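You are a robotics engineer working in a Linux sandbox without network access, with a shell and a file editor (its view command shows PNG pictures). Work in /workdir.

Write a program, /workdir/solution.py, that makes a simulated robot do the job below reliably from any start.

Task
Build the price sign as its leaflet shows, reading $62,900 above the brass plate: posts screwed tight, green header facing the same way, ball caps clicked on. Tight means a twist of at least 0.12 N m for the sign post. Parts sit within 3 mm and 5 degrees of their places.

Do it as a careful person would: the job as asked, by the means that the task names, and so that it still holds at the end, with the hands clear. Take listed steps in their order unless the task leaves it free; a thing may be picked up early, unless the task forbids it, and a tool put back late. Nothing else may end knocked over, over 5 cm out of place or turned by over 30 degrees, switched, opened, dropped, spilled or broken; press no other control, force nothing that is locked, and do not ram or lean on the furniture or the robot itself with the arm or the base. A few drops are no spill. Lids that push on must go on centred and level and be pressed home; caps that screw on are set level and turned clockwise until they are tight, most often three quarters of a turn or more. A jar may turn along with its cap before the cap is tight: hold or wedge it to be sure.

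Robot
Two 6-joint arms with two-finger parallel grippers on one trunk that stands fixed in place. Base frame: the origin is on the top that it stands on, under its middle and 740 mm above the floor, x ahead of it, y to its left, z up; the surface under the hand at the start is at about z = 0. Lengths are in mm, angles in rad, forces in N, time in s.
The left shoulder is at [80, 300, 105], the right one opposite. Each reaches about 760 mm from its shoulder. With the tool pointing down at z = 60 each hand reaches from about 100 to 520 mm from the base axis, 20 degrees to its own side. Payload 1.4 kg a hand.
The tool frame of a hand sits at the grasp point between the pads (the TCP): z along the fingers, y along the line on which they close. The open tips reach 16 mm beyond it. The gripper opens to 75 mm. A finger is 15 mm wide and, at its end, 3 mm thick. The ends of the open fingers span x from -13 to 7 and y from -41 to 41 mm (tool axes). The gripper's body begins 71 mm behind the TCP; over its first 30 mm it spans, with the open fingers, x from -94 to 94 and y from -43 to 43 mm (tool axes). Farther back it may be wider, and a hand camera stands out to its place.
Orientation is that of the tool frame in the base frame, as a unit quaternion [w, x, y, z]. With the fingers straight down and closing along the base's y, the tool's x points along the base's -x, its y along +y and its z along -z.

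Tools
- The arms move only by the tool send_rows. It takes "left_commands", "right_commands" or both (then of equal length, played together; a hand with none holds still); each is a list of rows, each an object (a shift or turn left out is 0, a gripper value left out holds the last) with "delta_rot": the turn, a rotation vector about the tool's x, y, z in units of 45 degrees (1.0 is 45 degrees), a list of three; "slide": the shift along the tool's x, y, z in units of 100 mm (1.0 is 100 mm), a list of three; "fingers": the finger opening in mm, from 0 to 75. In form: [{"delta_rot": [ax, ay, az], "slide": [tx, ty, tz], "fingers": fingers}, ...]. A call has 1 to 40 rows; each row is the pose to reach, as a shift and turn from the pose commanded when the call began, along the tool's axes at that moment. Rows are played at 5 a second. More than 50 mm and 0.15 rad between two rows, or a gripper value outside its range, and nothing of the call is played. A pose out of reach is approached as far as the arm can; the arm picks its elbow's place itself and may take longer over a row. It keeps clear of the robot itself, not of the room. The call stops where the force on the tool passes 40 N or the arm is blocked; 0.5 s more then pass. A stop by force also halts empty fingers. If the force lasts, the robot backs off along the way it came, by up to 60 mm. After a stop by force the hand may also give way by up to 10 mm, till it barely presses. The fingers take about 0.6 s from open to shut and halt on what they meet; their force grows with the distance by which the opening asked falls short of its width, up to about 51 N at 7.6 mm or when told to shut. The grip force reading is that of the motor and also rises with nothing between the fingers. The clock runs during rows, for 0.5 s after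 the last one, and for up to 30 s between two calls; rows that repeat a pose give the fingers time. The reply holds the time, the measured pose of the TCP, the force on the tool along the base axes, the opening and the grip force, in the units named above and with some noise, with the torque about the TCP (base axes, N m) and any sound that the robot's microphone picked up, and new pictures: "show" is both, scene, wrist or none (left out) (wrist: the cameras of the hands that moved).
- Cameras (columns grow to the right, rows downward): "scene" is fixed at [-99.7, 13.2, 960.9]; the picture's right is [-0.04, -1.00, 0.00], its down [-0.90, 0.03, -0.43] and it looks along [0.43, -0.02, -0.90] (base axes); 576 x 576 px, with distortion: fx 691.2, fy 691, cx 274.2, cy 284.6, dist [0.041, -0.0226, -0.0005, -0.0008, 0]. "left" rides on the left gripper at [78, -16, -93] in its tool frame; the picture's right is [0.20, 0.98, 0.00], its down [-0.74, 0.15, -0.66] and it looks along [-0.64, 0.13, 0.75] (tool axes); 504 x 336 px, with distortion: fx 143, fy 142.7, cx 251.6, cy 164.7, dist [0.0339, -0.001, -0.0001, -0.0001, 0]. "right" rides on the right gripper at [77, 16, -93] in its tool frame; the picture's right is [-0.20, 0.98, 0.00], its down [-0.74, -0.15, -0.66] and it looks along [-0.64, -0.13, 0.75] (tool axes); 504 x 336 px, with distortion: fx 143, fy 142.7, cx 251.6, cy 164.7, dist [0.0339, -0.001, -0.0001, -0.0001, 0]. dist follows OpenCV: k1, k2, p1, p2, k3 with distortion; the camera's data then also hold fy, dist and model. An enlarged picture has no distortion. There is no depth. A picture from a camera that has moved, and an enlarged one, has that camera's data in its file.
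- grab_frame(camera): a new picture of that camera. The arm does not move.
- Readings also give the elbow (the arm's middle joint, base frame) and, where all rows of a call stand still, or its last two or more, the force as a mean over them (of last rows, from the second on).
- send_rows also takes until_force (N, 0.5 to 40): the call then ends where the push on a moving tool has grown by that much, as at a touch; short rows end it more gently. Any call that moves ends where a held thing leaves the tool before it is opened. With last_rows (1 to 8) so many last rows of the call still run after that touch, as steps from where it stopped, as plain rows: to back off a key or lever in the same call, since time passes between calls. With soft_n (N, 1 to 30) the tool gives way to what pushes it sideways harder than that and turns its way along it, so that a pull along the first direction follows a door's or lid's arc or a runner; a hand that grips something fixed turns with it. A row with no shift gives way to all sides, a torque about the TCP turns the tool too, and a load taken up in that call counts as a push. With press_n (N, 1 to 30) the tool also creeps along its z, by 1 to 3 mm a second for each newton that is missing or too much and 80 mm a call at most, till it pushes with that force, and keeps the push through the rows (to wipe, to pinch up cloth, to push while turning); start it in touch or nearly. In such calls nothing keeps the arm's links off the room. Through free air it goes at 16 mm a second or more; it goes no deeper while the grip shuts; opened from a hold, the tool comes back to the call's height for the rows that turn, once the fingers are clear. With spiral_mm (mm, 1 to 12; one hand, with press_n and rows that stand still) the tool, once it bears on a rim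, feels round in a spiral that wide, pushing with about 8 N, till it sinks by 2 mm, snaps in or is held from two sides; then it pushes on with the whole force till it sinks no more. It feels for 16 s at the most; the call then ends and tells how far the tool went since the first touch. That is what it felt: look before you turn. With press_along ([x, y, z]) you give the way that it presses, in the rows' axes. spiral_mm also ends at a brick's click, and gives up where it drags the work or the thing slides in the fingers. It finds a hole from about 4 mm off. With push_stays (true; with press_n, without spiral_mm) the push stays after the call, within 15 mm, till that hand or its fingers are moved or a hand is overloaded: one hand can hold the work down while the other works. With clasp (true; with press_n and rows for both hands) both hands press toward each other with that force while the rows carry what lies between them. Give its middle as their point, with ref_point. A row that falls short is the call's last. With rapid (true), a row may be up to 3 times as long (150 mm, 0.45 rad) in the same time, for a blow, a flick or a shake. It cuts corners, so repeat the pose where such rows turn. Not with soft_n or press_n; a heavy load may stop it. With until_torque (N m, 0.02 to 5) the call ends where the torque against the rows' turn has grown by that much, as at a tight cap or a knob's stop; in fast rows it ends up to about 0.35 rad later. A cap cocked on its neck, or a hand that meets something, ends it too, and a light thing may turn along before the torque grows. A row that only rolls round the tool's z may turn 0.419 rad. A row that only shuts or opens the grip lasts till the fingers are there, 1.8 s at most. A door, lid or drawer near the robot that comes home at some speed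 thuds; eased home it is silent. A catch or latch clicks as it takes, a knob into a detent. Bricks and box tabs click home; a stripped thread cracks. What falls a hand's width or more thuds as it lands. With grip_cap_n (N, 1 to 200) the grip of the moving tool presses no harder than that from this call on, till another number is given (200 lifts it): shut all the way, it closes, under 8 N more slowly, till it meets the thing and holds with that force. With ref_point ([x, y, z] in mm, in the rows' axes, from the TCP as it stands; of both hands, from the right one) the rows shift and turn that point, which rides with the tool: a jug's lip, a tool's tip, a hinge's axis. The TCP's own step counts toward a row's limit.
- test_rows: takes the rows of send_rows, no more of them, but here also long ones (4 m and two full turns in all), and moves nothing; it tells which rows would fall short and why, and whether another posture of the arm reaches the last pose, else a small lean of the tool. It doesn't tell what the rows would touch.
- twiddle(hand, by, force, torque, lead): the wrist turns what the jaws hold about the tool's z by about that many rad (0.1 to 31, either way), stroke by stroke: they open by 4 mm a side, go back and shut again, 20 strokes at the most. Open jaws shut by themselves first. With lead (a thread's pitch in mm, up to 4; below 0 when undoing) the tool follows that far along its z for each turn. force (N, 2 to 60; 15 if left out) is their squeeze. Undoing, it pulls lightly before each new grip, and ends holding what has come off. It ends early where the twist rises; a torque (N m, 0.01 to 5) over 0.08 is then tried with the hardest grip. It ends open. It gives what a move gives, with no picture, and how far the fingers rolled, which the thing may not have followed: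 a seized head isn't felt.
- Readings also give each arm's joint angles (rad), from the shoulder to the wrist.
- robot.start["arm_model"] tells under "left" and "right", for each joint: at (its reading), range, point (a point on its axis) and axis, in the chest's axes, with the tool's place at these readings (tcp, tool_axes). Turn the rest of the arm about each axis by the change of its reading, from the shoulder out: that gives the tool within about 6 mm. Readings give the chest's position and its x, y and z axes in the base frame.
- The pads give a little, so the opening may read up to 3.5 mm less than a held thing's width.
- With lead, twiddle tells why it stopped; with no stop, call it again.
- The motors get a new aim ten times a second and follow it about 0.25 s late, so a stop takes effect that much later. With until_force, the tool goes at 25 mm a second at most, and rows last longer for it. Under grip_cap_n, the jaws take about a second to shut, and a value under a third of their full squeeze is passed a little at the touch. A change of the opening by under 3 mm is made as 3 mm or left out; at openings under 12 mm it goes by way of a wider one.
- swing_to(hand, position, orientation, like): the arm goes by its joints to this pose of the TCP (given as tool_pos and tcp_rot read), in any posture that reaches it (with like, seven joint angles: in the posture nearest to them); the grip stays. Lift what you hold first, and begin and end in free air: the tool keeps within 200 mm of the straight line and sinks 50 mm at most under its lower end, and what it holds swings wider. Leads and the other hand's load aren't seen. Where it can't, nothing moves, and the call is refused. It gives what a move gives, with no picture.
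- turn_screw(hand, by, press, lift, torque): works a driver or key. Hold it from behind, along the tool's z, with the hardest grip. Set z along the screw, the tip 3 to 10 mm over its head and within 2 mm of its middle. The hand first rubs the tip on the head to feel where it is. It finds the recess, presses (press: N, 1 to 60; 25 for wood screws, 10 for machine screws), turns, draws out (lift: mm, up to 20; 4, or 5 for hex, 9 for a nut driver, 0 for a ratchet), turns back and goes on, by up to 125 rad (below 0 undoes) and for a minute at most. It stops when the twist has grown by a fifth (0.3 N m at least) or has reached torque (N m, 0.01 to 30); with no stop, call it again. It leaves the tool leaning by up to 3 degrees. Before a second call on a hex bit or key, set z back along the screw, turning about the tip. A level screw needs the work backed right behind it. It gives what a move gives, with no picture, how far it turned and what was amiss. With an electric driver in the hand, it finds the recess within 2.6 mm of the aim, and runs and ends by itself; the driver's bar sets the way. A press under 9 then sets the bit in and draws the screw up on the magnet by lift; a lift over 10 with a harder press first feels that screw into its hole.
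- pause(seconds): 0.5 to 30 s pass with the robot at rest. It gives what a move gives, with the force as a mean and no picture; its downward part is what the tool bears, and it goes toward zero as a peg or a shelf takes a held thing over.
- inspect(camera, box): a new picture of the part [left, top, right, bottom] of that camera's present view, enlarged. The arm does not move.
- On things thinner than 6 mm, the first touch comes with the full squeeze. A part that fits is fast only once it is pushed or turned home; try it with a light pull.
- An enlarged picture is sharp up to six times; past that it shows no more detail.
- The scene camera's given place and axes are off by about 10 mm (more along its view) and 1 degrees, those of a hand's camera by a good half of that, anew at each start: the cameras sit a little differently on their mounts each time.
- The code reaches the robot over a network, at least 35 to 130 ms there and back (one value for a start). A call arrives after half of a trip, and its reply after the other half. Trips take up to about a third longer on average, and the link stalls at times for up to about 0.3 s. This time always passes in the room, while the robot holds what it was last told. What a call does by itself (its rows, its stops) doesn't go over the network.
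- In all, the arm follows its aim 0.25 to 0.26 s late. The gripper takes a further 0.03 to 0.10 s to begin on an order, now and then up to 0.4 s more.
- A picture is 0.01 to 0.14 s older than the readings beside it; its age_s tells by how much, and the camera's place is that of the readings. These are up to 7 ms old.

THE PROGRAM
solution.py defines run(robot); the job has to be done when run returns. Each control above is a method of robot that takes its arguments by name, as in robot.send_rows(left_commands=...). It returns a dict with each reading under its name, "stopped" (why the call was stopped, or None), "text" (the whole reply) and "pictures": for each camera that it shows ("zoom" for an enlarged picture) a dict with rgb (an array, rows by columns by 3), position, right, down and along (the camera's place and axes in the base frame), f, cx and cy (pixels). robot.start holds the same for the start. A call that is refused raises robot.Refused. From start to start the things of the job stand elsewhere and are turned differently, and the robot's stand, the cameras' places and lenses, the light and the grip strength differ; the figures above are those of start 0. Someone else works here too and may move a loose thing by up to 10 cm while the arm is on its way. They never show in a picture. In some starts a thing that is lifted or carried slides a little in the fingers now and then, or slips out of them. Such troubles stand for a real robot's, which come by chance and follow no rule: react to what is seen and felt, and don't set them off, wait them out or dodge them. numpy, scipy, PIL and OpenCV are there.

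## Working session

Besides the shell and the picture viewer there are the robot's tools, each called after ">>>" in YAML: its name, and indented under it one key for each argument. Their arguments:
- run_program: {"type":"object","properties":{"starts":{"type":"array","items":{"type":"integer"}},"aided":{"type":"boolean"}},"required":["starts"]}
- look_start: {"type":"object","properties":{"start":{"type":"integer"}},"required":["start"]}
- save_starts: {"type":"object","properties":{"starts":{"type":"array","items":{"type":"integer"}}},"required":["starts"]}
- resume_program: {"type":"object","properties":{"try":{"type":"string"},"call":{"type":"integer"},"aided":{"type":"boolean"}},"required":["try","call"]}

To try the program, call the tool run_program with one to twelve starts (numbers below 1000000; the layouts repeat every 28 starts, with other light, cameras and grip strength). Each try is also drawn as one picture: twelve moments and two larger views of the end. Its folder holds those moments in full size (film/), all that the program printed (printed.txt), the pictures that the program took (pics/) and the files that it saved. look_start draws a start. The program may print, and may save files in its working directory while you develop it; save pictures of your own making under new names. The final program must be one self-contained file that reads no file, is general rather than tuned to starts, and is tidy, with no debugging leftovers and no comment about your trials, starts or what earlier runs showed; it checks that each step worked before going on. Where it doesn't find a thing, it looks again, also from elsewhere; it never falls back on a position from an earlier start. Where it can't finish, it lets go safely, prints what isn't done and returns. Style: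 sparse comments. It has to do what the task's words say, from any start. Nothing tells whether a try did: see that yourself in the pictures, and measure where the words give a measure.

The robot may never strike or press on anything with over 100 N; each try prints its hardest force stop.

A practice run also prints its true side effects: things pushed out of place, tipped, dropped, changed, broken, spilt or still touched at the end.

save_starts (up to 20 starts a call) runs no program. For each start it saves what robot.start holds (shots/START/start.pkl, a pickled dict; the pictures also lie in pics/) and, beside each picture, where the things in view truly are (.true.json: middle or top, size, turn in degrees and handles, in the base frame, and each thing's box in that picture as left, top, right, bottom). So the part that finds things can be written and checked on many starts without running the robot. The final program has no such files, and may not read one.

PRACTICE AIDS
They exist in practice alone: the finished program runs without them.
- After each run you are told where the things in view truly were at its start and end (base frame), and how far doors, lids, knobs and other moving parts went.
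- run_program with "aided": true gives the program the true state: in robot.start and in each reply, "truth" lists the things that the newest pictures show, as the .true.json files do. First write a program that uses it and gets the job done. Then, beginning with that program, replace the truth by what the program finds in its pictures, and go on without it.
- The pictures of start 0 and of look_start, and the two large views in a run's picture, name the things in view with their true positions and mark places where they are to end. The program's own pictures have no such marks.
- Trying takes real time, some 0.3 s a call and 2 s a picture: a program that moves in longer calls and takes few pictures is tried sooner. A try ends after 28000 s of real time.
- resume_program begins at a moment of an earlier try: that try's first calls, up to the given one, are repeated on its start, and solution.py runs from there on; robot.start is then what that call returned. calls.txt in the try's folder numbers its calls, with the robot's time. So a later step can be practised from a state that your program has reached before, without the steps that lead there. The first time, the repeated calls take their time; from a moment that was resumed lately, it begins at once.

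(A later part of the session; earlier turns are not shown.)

```bash
cd /workdir && grep -A90 "  SLIDE" runs/029_start235/log.txt | grep -E "SLIDE|  left \[|  rel|saw|FINAL|STEP" | cut -c1-110 | head -20; grep -h "FINAL" runs/029_*/log.txt | awk '{gsub(/[\[\]]/," "); print $4}' | sort -n | tail -22 | tr '\n' ' '
```

```text
  SLIDE header 15 [0.61 0.54 0.58 0.7 ]
  saw {'header': 0.79, 'plinth': 0.98, 'rack': 0.94, 'post': 0.74}
  saw {'header': 0.84, 'plinth': 1.0, 'rack': 0.98, 'post': 0.86}
  saw {'header': 0.77, 'plinth': 0.84, 'rack': 0.99, 'post': 0.83}
  left [  0.32   4.23 -11.4    0.12] [-4.2 -0.4 -0.2]
  saw {'header': 0.56, 'plinth': 0.75, 'rack': 0.92, 'post': 0.94}
  saw {'plinth': 0.75, 'rack': 0.92, 'post': 0.94}
  saw {'header': 0.56}
  saw {'header': 0.79}
  saw {'header': 0.79}
  saw {'header': 0.79}
  saw {'header': 0.79}
  saw {'header': 0.79}
  saw {'header': 0.79}
  saw {'header': 0.79}
  saw {'header': 0.79}
  saw {'header': 0.79}
  rel [  4.89  -0.03 -11.44  -0.    -0.02   0.  ]
  saw {'header': 0.47, 'plinth': 0.94, 'rack': 0.97, 'post': 0.87}
  saw {'plinth': 0.92, 'rack': 0.97, 'post': 0.9}
1.05 1.17 1.18 1.18 1.22 1.23 1.23 1.32 1.38 1.39 1.39 1.44 1.47 1.62 1.62 1.66 1.92 1.95 1.97 2.26 2.49 4.18 
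```

```bash
cd /workdir && grep -B32 -A50 "  SLIDE" runs/029_start235/log.txt | grep -E "snap|SLIDE|PUT|PICK|RETR|  left \[|saw \{'header[^}]*plinth" | cut -c1-130
```

```text
PUT header right [120.   0.   0.]
  saw {'header': 0.49, 'plinth': 1.0, 'rack': 0.95, 'post': 0.84, 'cap': 0.0}
  saw {'header': 0.49, 'plinth': 1.0, 'rack': 0.95, 'post': 0.84}
  snap 176 right
  snap 177 right
  RETRIED header 0.49 [0.49, 0.45, 0.47, 0.47, 0.45, 0.45, 0.45, 0.47, 0.47, 0.47] 1.1
  snap 178 right
  SLIDE header 15 [0.61 0.54 0.58 0.7 ]
  saw {'header': 0.79, 'plinth': 0.98, 'rack': 0.94, 'post': 0.74}
  snap 179 right
  saw {'header': 0.84, 'plinth': 1.0, 'rack': 0.98, 'post': 0.86}
  snap 180 right
  saw {'header': 0.77, 'plinth': 0.84, 'rack': 0.99, 'post': 0.83}
  snap 181 right
  left [  0.32   4.23 -11.4    0.12] [-4.2 -0.4 -0.2]
  saw {'header': 0.56, 'plinth': 0.75, 'rack': 0.92, 'post': 0.94}
  snap 182 right
  snap 183 right
  RETRIED header 0.56 [0.56, 0.79, 0.79, 0.79, 0.79, 0.79, 0.79, 0.79, 0.79, 0.79] 0.8
  snap 184 right
```

```bash
cd /workdir && ls && wc -l src/*.py && grep -n "def follow_slide" -A45 src/g_bench.py
```

```text
build.py
dev
lg.sh
mont.py
old
pics
runs
sh.sh
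shots
solution.py
src
src_v18
src_v21
src_v23
src_v24
src_v25
src_v26
src_v28
src_v29
start0
v
   205 src/a_geom.py
   296 src/b_vision.py
    69 src/c_chain.py
   160 src/d_parts.py
   203 src/e_belief.py
   236 src/f_arm.py
   357 src/g_bench.py
   311 src/h_plan.py
   664 src/i_job.py
  2501 total
119:    def follow_slide(self, pictures, thing):
120-        """Move a firmly held thing down in the fingers if the pictures show it clearly better there."""
121-        if thing.parent not in self.arms or thing.kind is CAP:
122-            return
123-        belief, base, trials = self.belief, self.belief.state(), []
124-        for drop in (0, 5, 10, 15, 21):
125-            belief.restore(base)
126-            thing.loosen(SLIDING / 2)
127-            belief.x[thing.at[:3]] -= drop * thing.parent.pose[2, :3] * [1, 0, 1]
128-            share = belief.observe(pictures, [thing], self.blockers()).get(thing, 0)
129-            trials.append((share - 0.06 * (drop > 0), drop, belief.state()))
130-        merit, drop, state = max(trials, key=lambda trial: trial[0])
131-        log("  SLIDE" if drop else "  noslide", thing.name, drop, np.round([trial[0] for trial in trials], 2), round(pictures[0].f[0]))  #dbg
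132-        belief.restore(state if drop and merit > 0.25 else base)
133-
134-    def settle(self, shape, T, but):
135-        """How a thing that would rest at T on the bare table rests on what stands there."""
136-        centre = apply(T, shape.centre)
137-        pts, tilt = apply(T, shape.on_edges(2, 3)) - centre, np.zeros(3)
138-        near = [(solid, thing.pose) for thing in self.located() for solid, _ in thing.shape.solids
139-                if thing not in (self.leaflet, but)
140-                and solid.distance(apply(inv(thing.pose), centre[None]))[0] < shape.radius]
141-
142-        def ground(spots):
143-            return np.max([np.zeros(spots.shape[:-1])] + [solid.heights(place, spots) for solid, place in near], 0)
144-
145-        if centre[2] > 15 or not ground(pts + centre).any():
146-            return shift(z=ground(centre)) @ T
147-        for step in (15, 5, 1.5):
148-            tilts = tilt + step * DEG * np.array(list(itertools.product(range(-3, 4), range(-3, 4), [0])))
149-            turned = pts @ Rotation.from_rotvec(-tilts).as_matrix()
150-            levels = (ground(turned + centre) - turned[..., 2]).max(1)
151-            tilt = tilts[levels.argmin()]
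152-        return pose(rot(tilt), (*centre[:2], levels.min())) @ shift(*-centre) @ T
153-
154-    def hidden(self, eye, pts, but):
155-        return np.any([b.hides(b.pose, eye, pts) for b in self.blockers() if b not in but], 0)
156-
157-    def unexplained(self, pic, but):
158-        """A mask of the pixels that show free table within the job's area, things not yet located, or those in but."""
159-        grid = np.mgrid[4:pic.size[1]:8, 4:pic.size[0]:8][::-1].transpose(1, 2, 0)
160-        level, depth = (30, 45) if self.leaflet in but else (0, -12)
161-        spots = pic.on_plane(grid.reshape(-1, 2), level)
162-        free = (spots[:, 0] > -30) & (norm(spots, axis=1) < 1100)
163-        if self.leaflet.located:
164-            x, y, _ = apply(inv(self.leaflet.pose), spots).T
```

```bash
cd /workdir && cat src/g_bench.py
```

```text
# ---------------------------------------------------------------- finding the things

Guess = namedtuple("Guess", "kind holder pose merit pic")
AROUND = np.r_[np.eye(3), -np.eye(3)]


class Trouble(Exception):
    """A step did not work out."""


class Bench:
    """The cameras, the arms and the things on the table."""

    def __init__(self, robot):
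        self.robot, self.belief, self.dice = robot, Belief(), np.random.default_rng(0)
        self.arms = [Arm(robot, self.belief, side) for side in ("left", "right")]
        self.scene = Camera(self.belief, "scene", robot.start["pictures"]["scene"])
        self.plinth, self.rack, self.leaflet, self.header = (
            Thing(self.belief, kind) for kind in (PLINTH, RACK, LEAFLET, HEADER))
        self.posts, self.caps, self.tiles = ([Thing(self.belief, kind) for _ in range(count)]
                                             for kind, count in ((POST, 2), (CAP, 2), (TILE, 8)))
        for k, tile in enumerate(self.tiles):
            tile.attach(self.rack, rack_slot(k), IN_SLOT)
        self.sides, self.viewpoints = (-320, 320), [Frame(self.belief) for _ in range(4)]
        self.things = [self.leaflet, self.plinth, self.rack, self.header, *self.posts, *self.caps, *self.tiles]

    def other(self, arm):
        return self.arms[arm is self.arms[0]]

    def located(self):
        return [thing for thing in self.things if thing.located]

    def lost(self):
        return [thing for thing in self.things if not thing.located and thing.former_place is not None]

    def landmarks(self, wide):
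        """The things that tell a hand's camera where it is; a wide view also uses the loose ones."""
        built = [part for part in (*self.posts, self.header) if part.parent is self.plinth]
        loose = [part for part in (self.header, *self.posts, *self.caps) if wide and part.parent is self.belief]
        return [self.plinth, self.rack, *built, *loose]

    def blockers(self):
        return self.located() + [part for arm in self.arms for part in (arm, *arm.fingers.values())]

    def shoot(self, camera, reply=None):
        if not reply or camera.name not in reply["pictures"]:
            reply = self.robot.grab_frame(camera=camera.name)
        return Picture(reply["pictures"][camera.name], camera)

    def zoom(self, camera, pts, most=6., border=1.15):
        """An enlarged picture that takes in the points."""
        size = camera.lens.size
        px = np.clip(camera.lens.pixels(pts), 0, size)
        half = size * np.clip((border * np.ptp(px, axis=0) / size).max(), 1 / most, 0.99) / 2
        middle = np.clip((px.min(0) + px.max(0)) / 2, half, size - half)
        corners = np.r_[middle - half, middle + half].round().astype(int)
        return Picture(self.robot.inspect(camera=camera.name, box=corners.tolist())["pictures"]["zoom"], camera)

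    def pin(self, pic):
        """Keep a picture's place when the hand that took it moves on."""
        frame = self.viewpoints.pop(0)
        frame.attach(self.belief, pic.pose, doubts(0.7, 0.7, 0.7, 0.2, 0.2, 0.2))
        self.viewpoints.append(frame)
        pic.frame = frame

    def observe(self, pictures, things, doubt=None):
        things = [thing for thing in dict.fromkeys(things) if thing.located]
        shares = self.belief.observe(pictures, things, self.blockers(), doubt)
        snap(pictures, things, self)  #dbg
        return shares

    def freedom(self, thing):
        """How a thing may have shifted on the table or in the fingers."""
        if thing.parent is self.belief:
            return on_table(7, 2 + 100 / thing.shape.radius)
        return ROLLING if thing.kind is CAP else SLIDING

    def check(self, pictures, things, landmarks=()):
        """Like observe, but loose things whose outline fits badly are tried again from other poses nearby."""
        belief, before = self.belief, self.belief.state()
        shares = self.observe(pictures, [*things, *landmarks])
        doubtful = [t for t in things if shares.get(t, 1) < 0.65 and (t.parent is belief or t.parent in self.arms)]
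        if not doubtful:
            return shares
        belief.restore(before)
        self.observe(pictures, [thing for thing in (*things, *landmarks) if thing not in doubtful])
        for thing in doubtful:
            self.follow_slide(pictures, thing)
            shares[thing] = self.realign(pictures, thing)
        snap(pictures, things, self)  #dbg
        return shares

    def amiss(self, pic, things, wide=False):
        """Update things with a hand's picture; returns those that it does not show where they were."""
        shares = self.check([pic], things, self.landmarks(wide))
        return [thing for thing in things if shares.get(thing, 1) < SEEN]

    def realign(self, pictures, thing):
        """Fit a thing from several poses; the farther it would have slid, the better it has to fit, unless it rolls."""
        belief, held = self.belief, thing.parent in self.arms
        base, pts, trials = belief.state(), apply(thing.rel, thing.shape.pts), []
        for reach in (0, 0.01, 0.7, 0.7, 1, 1, 1.5, 1.5, 2, 2)[:10 if held else 4]:
            belief.restore(base)
            thing.loosen(self.freedom(thing) * (reach > 0))
            nudge = np.zeros(len(belief.x))
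            nudge[thing.at] = reach * self.freedom(thing) * self.dice.normal(size=6)
            share = belief.observe(pictures, [thing], self.blockers(), nudge=nudge).get(thing, 0)
            slide = norm(apply(thing.rel, thing.shape.pts) - pts, axis=1).max() * (thing.kind is not CAP)
            trials.append((share - (reach > 0) * (0.15 * (share < 0.75) + 0.025 * slide), share, belief.state()))
            if trials[-1][0] > 0.7:
                break
        _, share, state = max(trials, key=lambda trial: trial[0])
        belief.restore(state if share > SEEN else base)
        log("  RETRIED", thing.name, round(share, 2), [round(float(trial[1]), 2) for trial in trials], norm(apply(thing.rel, thing.shape.pts) - pts, axis=1).max().round(1))  #dbg
        return share

    def follow_slide(self, pictures, thing):
        """Move a firmly held thing down in the fingers if the pictures show it clearly better there."""
        if thing.parent not in self.arms or thing.kind is CAP:
            return
        belief, base, trials = self.belief, self.belief.state(), []
        for drop in (0, 5, 10, 15, 21):
            belief.restore(base)
            thing.loosen(SLIDING / 2)
            belief.x[thing.at[:3]] -= drop * thing.parent.pose[2, :3] * [1, 0, 1]
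            share = belief.observe(pictures, [thing], self.blockers()).get(thing, 0)
            trials.append((share - 0.06 * (drop > 0), drop, belief.state()))
        merit, drop, state = max(trials, key=lambda trial: trial[0])
        log("  SLIDE" if drop else "  noslide", thing.name, drop, np.round([trial[0] for trial in trials], 2), round(pictures[0].f[0]))  #dbg
        belief.restore(state if drop and merit > 0.25 else base)

    def settle(self, shape, T, but):
        """How a thing that would rest at T on the bare table rests on what stands there."""
        centre = apply(T, shape.centre)
        pts, tilt = apply(T, shape.on_edges(2, 3)) - centre, np.zeros(3)
        near = [(solid, thing.pose) for thing in self.located() for solid, _ in thing.shape.solids
                if thing not in (self.leaflet, but)
                and solid.distance(apply(inv(thing.pose), centre[None]))[0] < shape.radius]

        def ground(spots):
            return np.max([np.zeros(spots.shape[:-1])] + [solid.heights(place, spots) for solid, place in near], 0)

        if centre[2] > 15 or not ground(pts + centre).any():
            return shift(z=ground(centre)) @ T
        for step in (15, 5, 1.5):
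            tilts = tilt + step * DEG * np.array(list(itertools.product(range(-3, 4), range(-3, 4), [0])))
            turned = pts @ Rotation.from_rotvec(-tilts).as_matrix()
            levels = (ground(turned + centre) - turned[..., 2]).max(1)
            tilt = tilts[levels.argmin()]
        return pose(rot(tilt), (*centre[:2], levels.min())) @ shift(*-centre) @ T

    def hidden(self, eye, pts, but):
        return np.any([b.hides(b.pose, eye, pts) for b in self.blockers() if b not in but], 0)

    def unexplained(self, pic, but):
        """A mask of the pixels that show free table within the job's area, things not yet located, or those in but."""
        grid = np.mgrid[4:pic.size[1]:8, 4:pic.size[0]:8][::-1].transpose(1, 2, 0)
        level, depth = (30, 45) if self.leaflet in but else (0, -12)
        spots = pic.on_plane(grid.reshape(-1, 2), level)
        free = (spots[:, 0] > -30) & (norm(spots, axis=1) < 1100)
        if self.leaflet.located:
            x, y, _ = apply(inv(self.leaflet.pose), spots).T
            free &= (y < np.where(np.abs(x) < 260, depth, 45)) & (np.abs(spots[:, 1]) < 520)
        for part in self.arms:
            free &= ~part.hides(part.pose, pic.pose[:3, 3], spots)
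        free = free.reshape(grid.shape[:2]).astype(np.uint8).repeat(8, 0).repeat(8, 1)
        free = window(free, (0, 0), pic.size) > 0
        for thing in self.located():
            if thing not in but:
                free &= cv2.dilate(pic.mask(thing.shape, thing.pose), np.ones((5, 5))) == 0
        return free

    def votes(self, pic, kind, but=None, material=None):
        """For each pixel, from -1 to 1, how much it speaks for a thing of that kind."""
        if kind is TILE:
            stroke = int(2.5 * pic.f[0] / pic.pose[2, 3]) * 2 + 1
            blank = cv2.morphologyEx(pic.rgb, cv2.MORPH_CLOSE, np.ones((stroke, stroke)))
            light = np.maximum(pic.likeness("paper", blank), ramp(blank.mean(-1) / (pic.rgb.mean(-1) + 4), 1.4, 1.8))
            for holder in (self.plinth, self.rack):
                if holder.located:
                    light = np.maximum(light, cv2.erode(pic.mask(holder.shape, holder.pose), np.ones((stroke, stroke))))
            votes = (1.15 * light + 0.85) * pic.likeness("white", blank) - 1
            free = self.unexplained(pic, (but, self.rack, self.plinth, *self.posts, *self.caps))
            return (votes * free).astype(np.float32)
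        against = 0.5 if kind.round else 0.25 if kind is HEADER else 0.15
        votes = (pic.likeness(material or kind.shape.material) - against) / (1 - against)
        return (votes * self.unexplained(pic, (but, self.leaflet))).astype(np.float32)

    def forget_moved(self, pic):
        """Drop the places of loose things that a hand missed, and of others that the scene camera does not confirm."""
        for thing in self.things[1:]:
            if thing.parent is self.belief and not thing.seen:
                thing.lose()
            if not thing.located or thing.parent in self.arms or (thing.seen and thing.parent is not self.belief):
                continue
            if thing.shape.radius > 100 and thing.parent is self.belief:
                slid = best_overlap(pic, self.votes(pic, thing.kind, thing), thing.shape, thing.pose, 120)[2]
                log("slid", thing.name, (slid - thing.pose)[:3, 3].round(1))  #dbg
                if norm((slid - thing.pose)[:3, 3]) > 12:
                    thing.lose()
                    continue
            if self.check([self.zoom(self.scene, thing.points())], [thing]).get(thing, thing.seen) < SEEN:
                thing.lose()
            thing.seen = True

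    def search(self, pic):
        """Locate those missing things that the picture shows."""
        for thing in (self.leaflet, self.plinth, self.rack, self.header):
            if not thing.located:
                self.search_large(pic, thing)
        for group in (self.posts + self.caps, self.tiles):
            tried = []
            for _ in range(10):
                missing = [thing for thing in group if thing.parent is None]
                if not missing:
                    break
                spots = [px for px in patches(pic, self.votes(pic, missing[0].kind, None, "bright brass"), 90)
                         if all(norm(px - old) > 3 for old in tried) and self.plausible(pic.on_plane(px, 20), missing)]
                if not spots:
                    break
                tried.append(min(spots, key=lambda px: self.remoteness(pic.on_plane(px, 20), missing)))
                self.search_small(pic, tried[-1], missing)
        self.widen()

    def widen(self):
        """Let the job's area take in all things that were found."""
        untouched = [thing for thing in self.located() if not thing.site and thing.parent not in self.arms]
        across = np.vstack([thing.points() for thing in untouched])[:, 1]
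        self.sides = min(self.sides[0], across.min() - 65), max(self.sides[1], across.max() + 65)

    @staticmethod
    def remoteness(spot, missing):
        return min(0 if thing.former_place is None else norm((thing.former_place - spot)[:2]) for thing in missing)

    def plausible(self, spot, missing):
        """Whether one of the missing things can have got to a spot; round ones roll far."""
        on_top = abs(spot[1]) < 520 and 0 < spot[0] < 620
        return on_top and (missing[0].kind.round or self.remoteness(spot, missing) < 280)

    def search_large(self, pic, thing):
        votes = self.votes(pic, thing.kind)
        trials = [best_pose(pic, votes, thing.shape, rest, px)
                  for px in patches(pic, votes, 1000)[:3] for rest in thing.kind.rests[:2]]
        for gain, fill, T in sorted(trials, key=lambda trial: -trial[0])[:2]:
            log("large", thing.name, round(gain), round(fill, 2), T[:3, 3].round(), round(yaw_of(T) / DEG))  #dbg
            if fill < 0.2:
                continue
            if T[:3, 0] @ thing.rel[:3, 0] < 0:
                T = T @ turn(Z, np.pi)
            thing.attach(self.belief, T, on_table(40, 4) + LEANING * (T[2, 2] < 0.9))
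            if thing is self.leaflet:
                thing.loosen(LEANING / 5)
                self.observe([pic], [thing], on_table(12, 2))
                return
            close = self.zoom(pic.camera, thing.points())
            if self.observe([close], [thing], doubts(4, 2, 2, 1, 0.7, 1)).get(thing, 0) > SEEN:
                self.read(close, thing)
                return
            thing.parent = None

    def search_small(self, pic, px, missing):
        spot = pic.on_plane(px, 30)
        close = self.zoom(pic.camera, spot + 55 * AROUND, most=6 if pic.camera is self.scene else 3)
        guesses = self.guesses(close, spot, [TILE] if missing[0].kind is TILE else [POST, CAP])
        self.adopt(missing, guesses, [close], self.blockers())

    def guesses(self, pic, spot, kinds, but=None):
        """Poses near a spot that would explain a close picture, each with its merit and what it rests on."""
        votes, settle = self.votes(pic, kinds[0], but), HEADER not in kinds and functools.partial(self.settle, but=but)
        trials = [(*best_pose(pic, votes, kind.shape, rest, pic.pixels(spot), settle), kind, self.belief)
                  for kind in kinds for rest in kind.rests[:2 + (kind is TILE)]]
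        for holder, slot in self.free_slots(self.rack, self.plinth, but=but) if TILE in kinds else ():
            trials.append((*best_overlap(pic, votes, TILE.shape, holder.pose @ slot, 2)[:2], slot, TILE, holder))
        best = max(1, *(trial[0] for trial in trials))
        least = best * (0.25 if TILE in kinds else 0.999 if len(kinds) > 1 else 0.6)
        return [Guess(kind, holder, T, gain / best, pic) for gain, fill, T, kind, holder in trials
                if gain > least and (kind is TILE or fill > 0.25)]

    def adopt(self, missing, guesses, pictures, blockers):
        """Give a missing thing the guessed pose whose outline fits best; of several pictures, two must agree."""
        belief, before, fits = self.belief, self.belief.state(), []
        for guess, leaning in itertools.product(guesses, (0, 1)):
            thing, loose = next((thing for thing in missing if thing.kind is guess.kind), None), guess.holder is belief
            if not thing or leaning and not (loose and thing.former_place is not None):
                continue
            trial, tilted = copy.copy(thing), 0.03 < np.abs(guess.pose[2, :3]).max() < 0.98
            doubt = on_table(40, 8) + LEANING * max(leaning, 0.2 * tilted) if loose else IN_SLOT
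            trial.attach(guess.holder, guess.pose, doubt, apply(guess.pose, thing.shape.centre))
            others, window = [blocker for blocker in blockers if blocker is not thing], doubts(1, 1, 1, 3, 3, 3)
            shares = [belief.observe([pic], [trial], others, window if pic is guess.pic else None).get(trial, 0)
                      for pic in sorted(pictures, key=lambda pic: pic is not guess.pic)]
            log("small", thing.name, leaning, round(guess.merit, 2), pictures.index(guess.pic), np.round(shares, 2), apply(trial.pose, thing.shape.centre).round(), trial.pose[2, :3].round(2), loose)  #dbg
            if max(shares) > SEEN and (not leaning or trial.points()[:, 2].min() > -4):
                score = np.mean(shares) + 0.2 * guess.merit - 0.4 * leaning / len(pictures) ** 2
                fits.append((score, min(sorted(shares)[-2:]) > SEEN, thing, trial, belief.state()))
            belief.restore(before)
        _, agreed, thing, trial, state = max(fits, key=lambda fit: fit[0], default=[None] * 5)
        if agreed:
            thing.parent, thing.pivot, thing.rest, thing.sign = trial.parent, trial.pivot, trial.rest, None
            belief.restore(state)
            snap(pictures, [thing], self)  #dbg
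            for pic in pictures:
                if not thing.sign:
                    self.read(pic, thing)
        return agreed

    def free_slots(self, *holders, but=None):
        slots = {self.rack: map(rack_slot, range(8)), self.plinth: map(plinth_slot, range(6))}
        tiles = [tile for tile in self.tiles if tile is not but]
        return [(holder, slot) for holder in holders if holder.located for slot in slots[holder]
                if all(abs((tile.rel - slot)[0, 3]) > 20 for tile in tiles if tile.parent is holder)]

    def read(self, pic, thing):
        if thing.kind is TILE:
            self.read_tile(pic, thing)
        elif thing.kind is HEADER:
            self.read_header(pic, thing)

    @staticmethod
    def read_header(pic, header):
        """Tell the header's front, which bears light lettering, from its plain back."""
        for side in (np.eye(4), turn(Z, np.pi)):
            face = pic.face(header.pose @ side, (-73, 73), -4, (19, 38))
            if face is not None:
                dark, light = np.percentile(face.mean(-1), [20, 85])
                log("header text", light / dark)  #dbg
                if not 1.35 < light / dark < 2:
                    header.redefine(side if light > 1.5 * dark else side @ turn(Z, np.pi))
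                    header.sign = HEADING
                return

    def shows_plate(self, pic):
        face = pic.face(self.plinth.pose, (-45, 45), -36, (-4, 32), least=0.03)
        log("plate", face is not None and np.median(pic.likeness("plate", face), 1).max())  #dbg
        return face is not None and np.median(pic.likeness("plate", face), 1).max() > 0.3

    @staticmethod
    def read_tile(pic, tile):
        """Find a tile's sign, and with it its front and its top; one that lies on its face has its foot tapered."""
        middle, readings = shift(*tile.shape.centre), []
        flips = [np.eye(4), *(middle @ turn(axis, np.pi) @ inv(middle) for axis in (X, Y, Z))]
        for flip in flips:
            face = pic.face(tile.pose @ flip, (-21, 21), -4, (14, 66))
            if face is not None:
                readings.append((*read_glyph(face), flip))
        sign, fit, flip = max(readings, key=lambda reading: reading[1], default=(None, 0, None))
        if fit > 0.75:
            tile.sign = sign
            tile.redefine(flip)
        elif readings and abs(tile.pose[2, 1]) > 0.7:
            flips = [flip for flip in flips if (tile.pose @ flip)[2, 1] > 0]
            taper = end_taper(pic.face(tile.pose @ flips[0] @ turn(Z, np.pi), (-25, 25, 0.25), -4, (-3, 69, 0.25)))
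            log("  taper", taper)  #dbg
            if 0.8 < abs(taper) < 4:
                tile.redefine(flips[int(taper < 0)])
```

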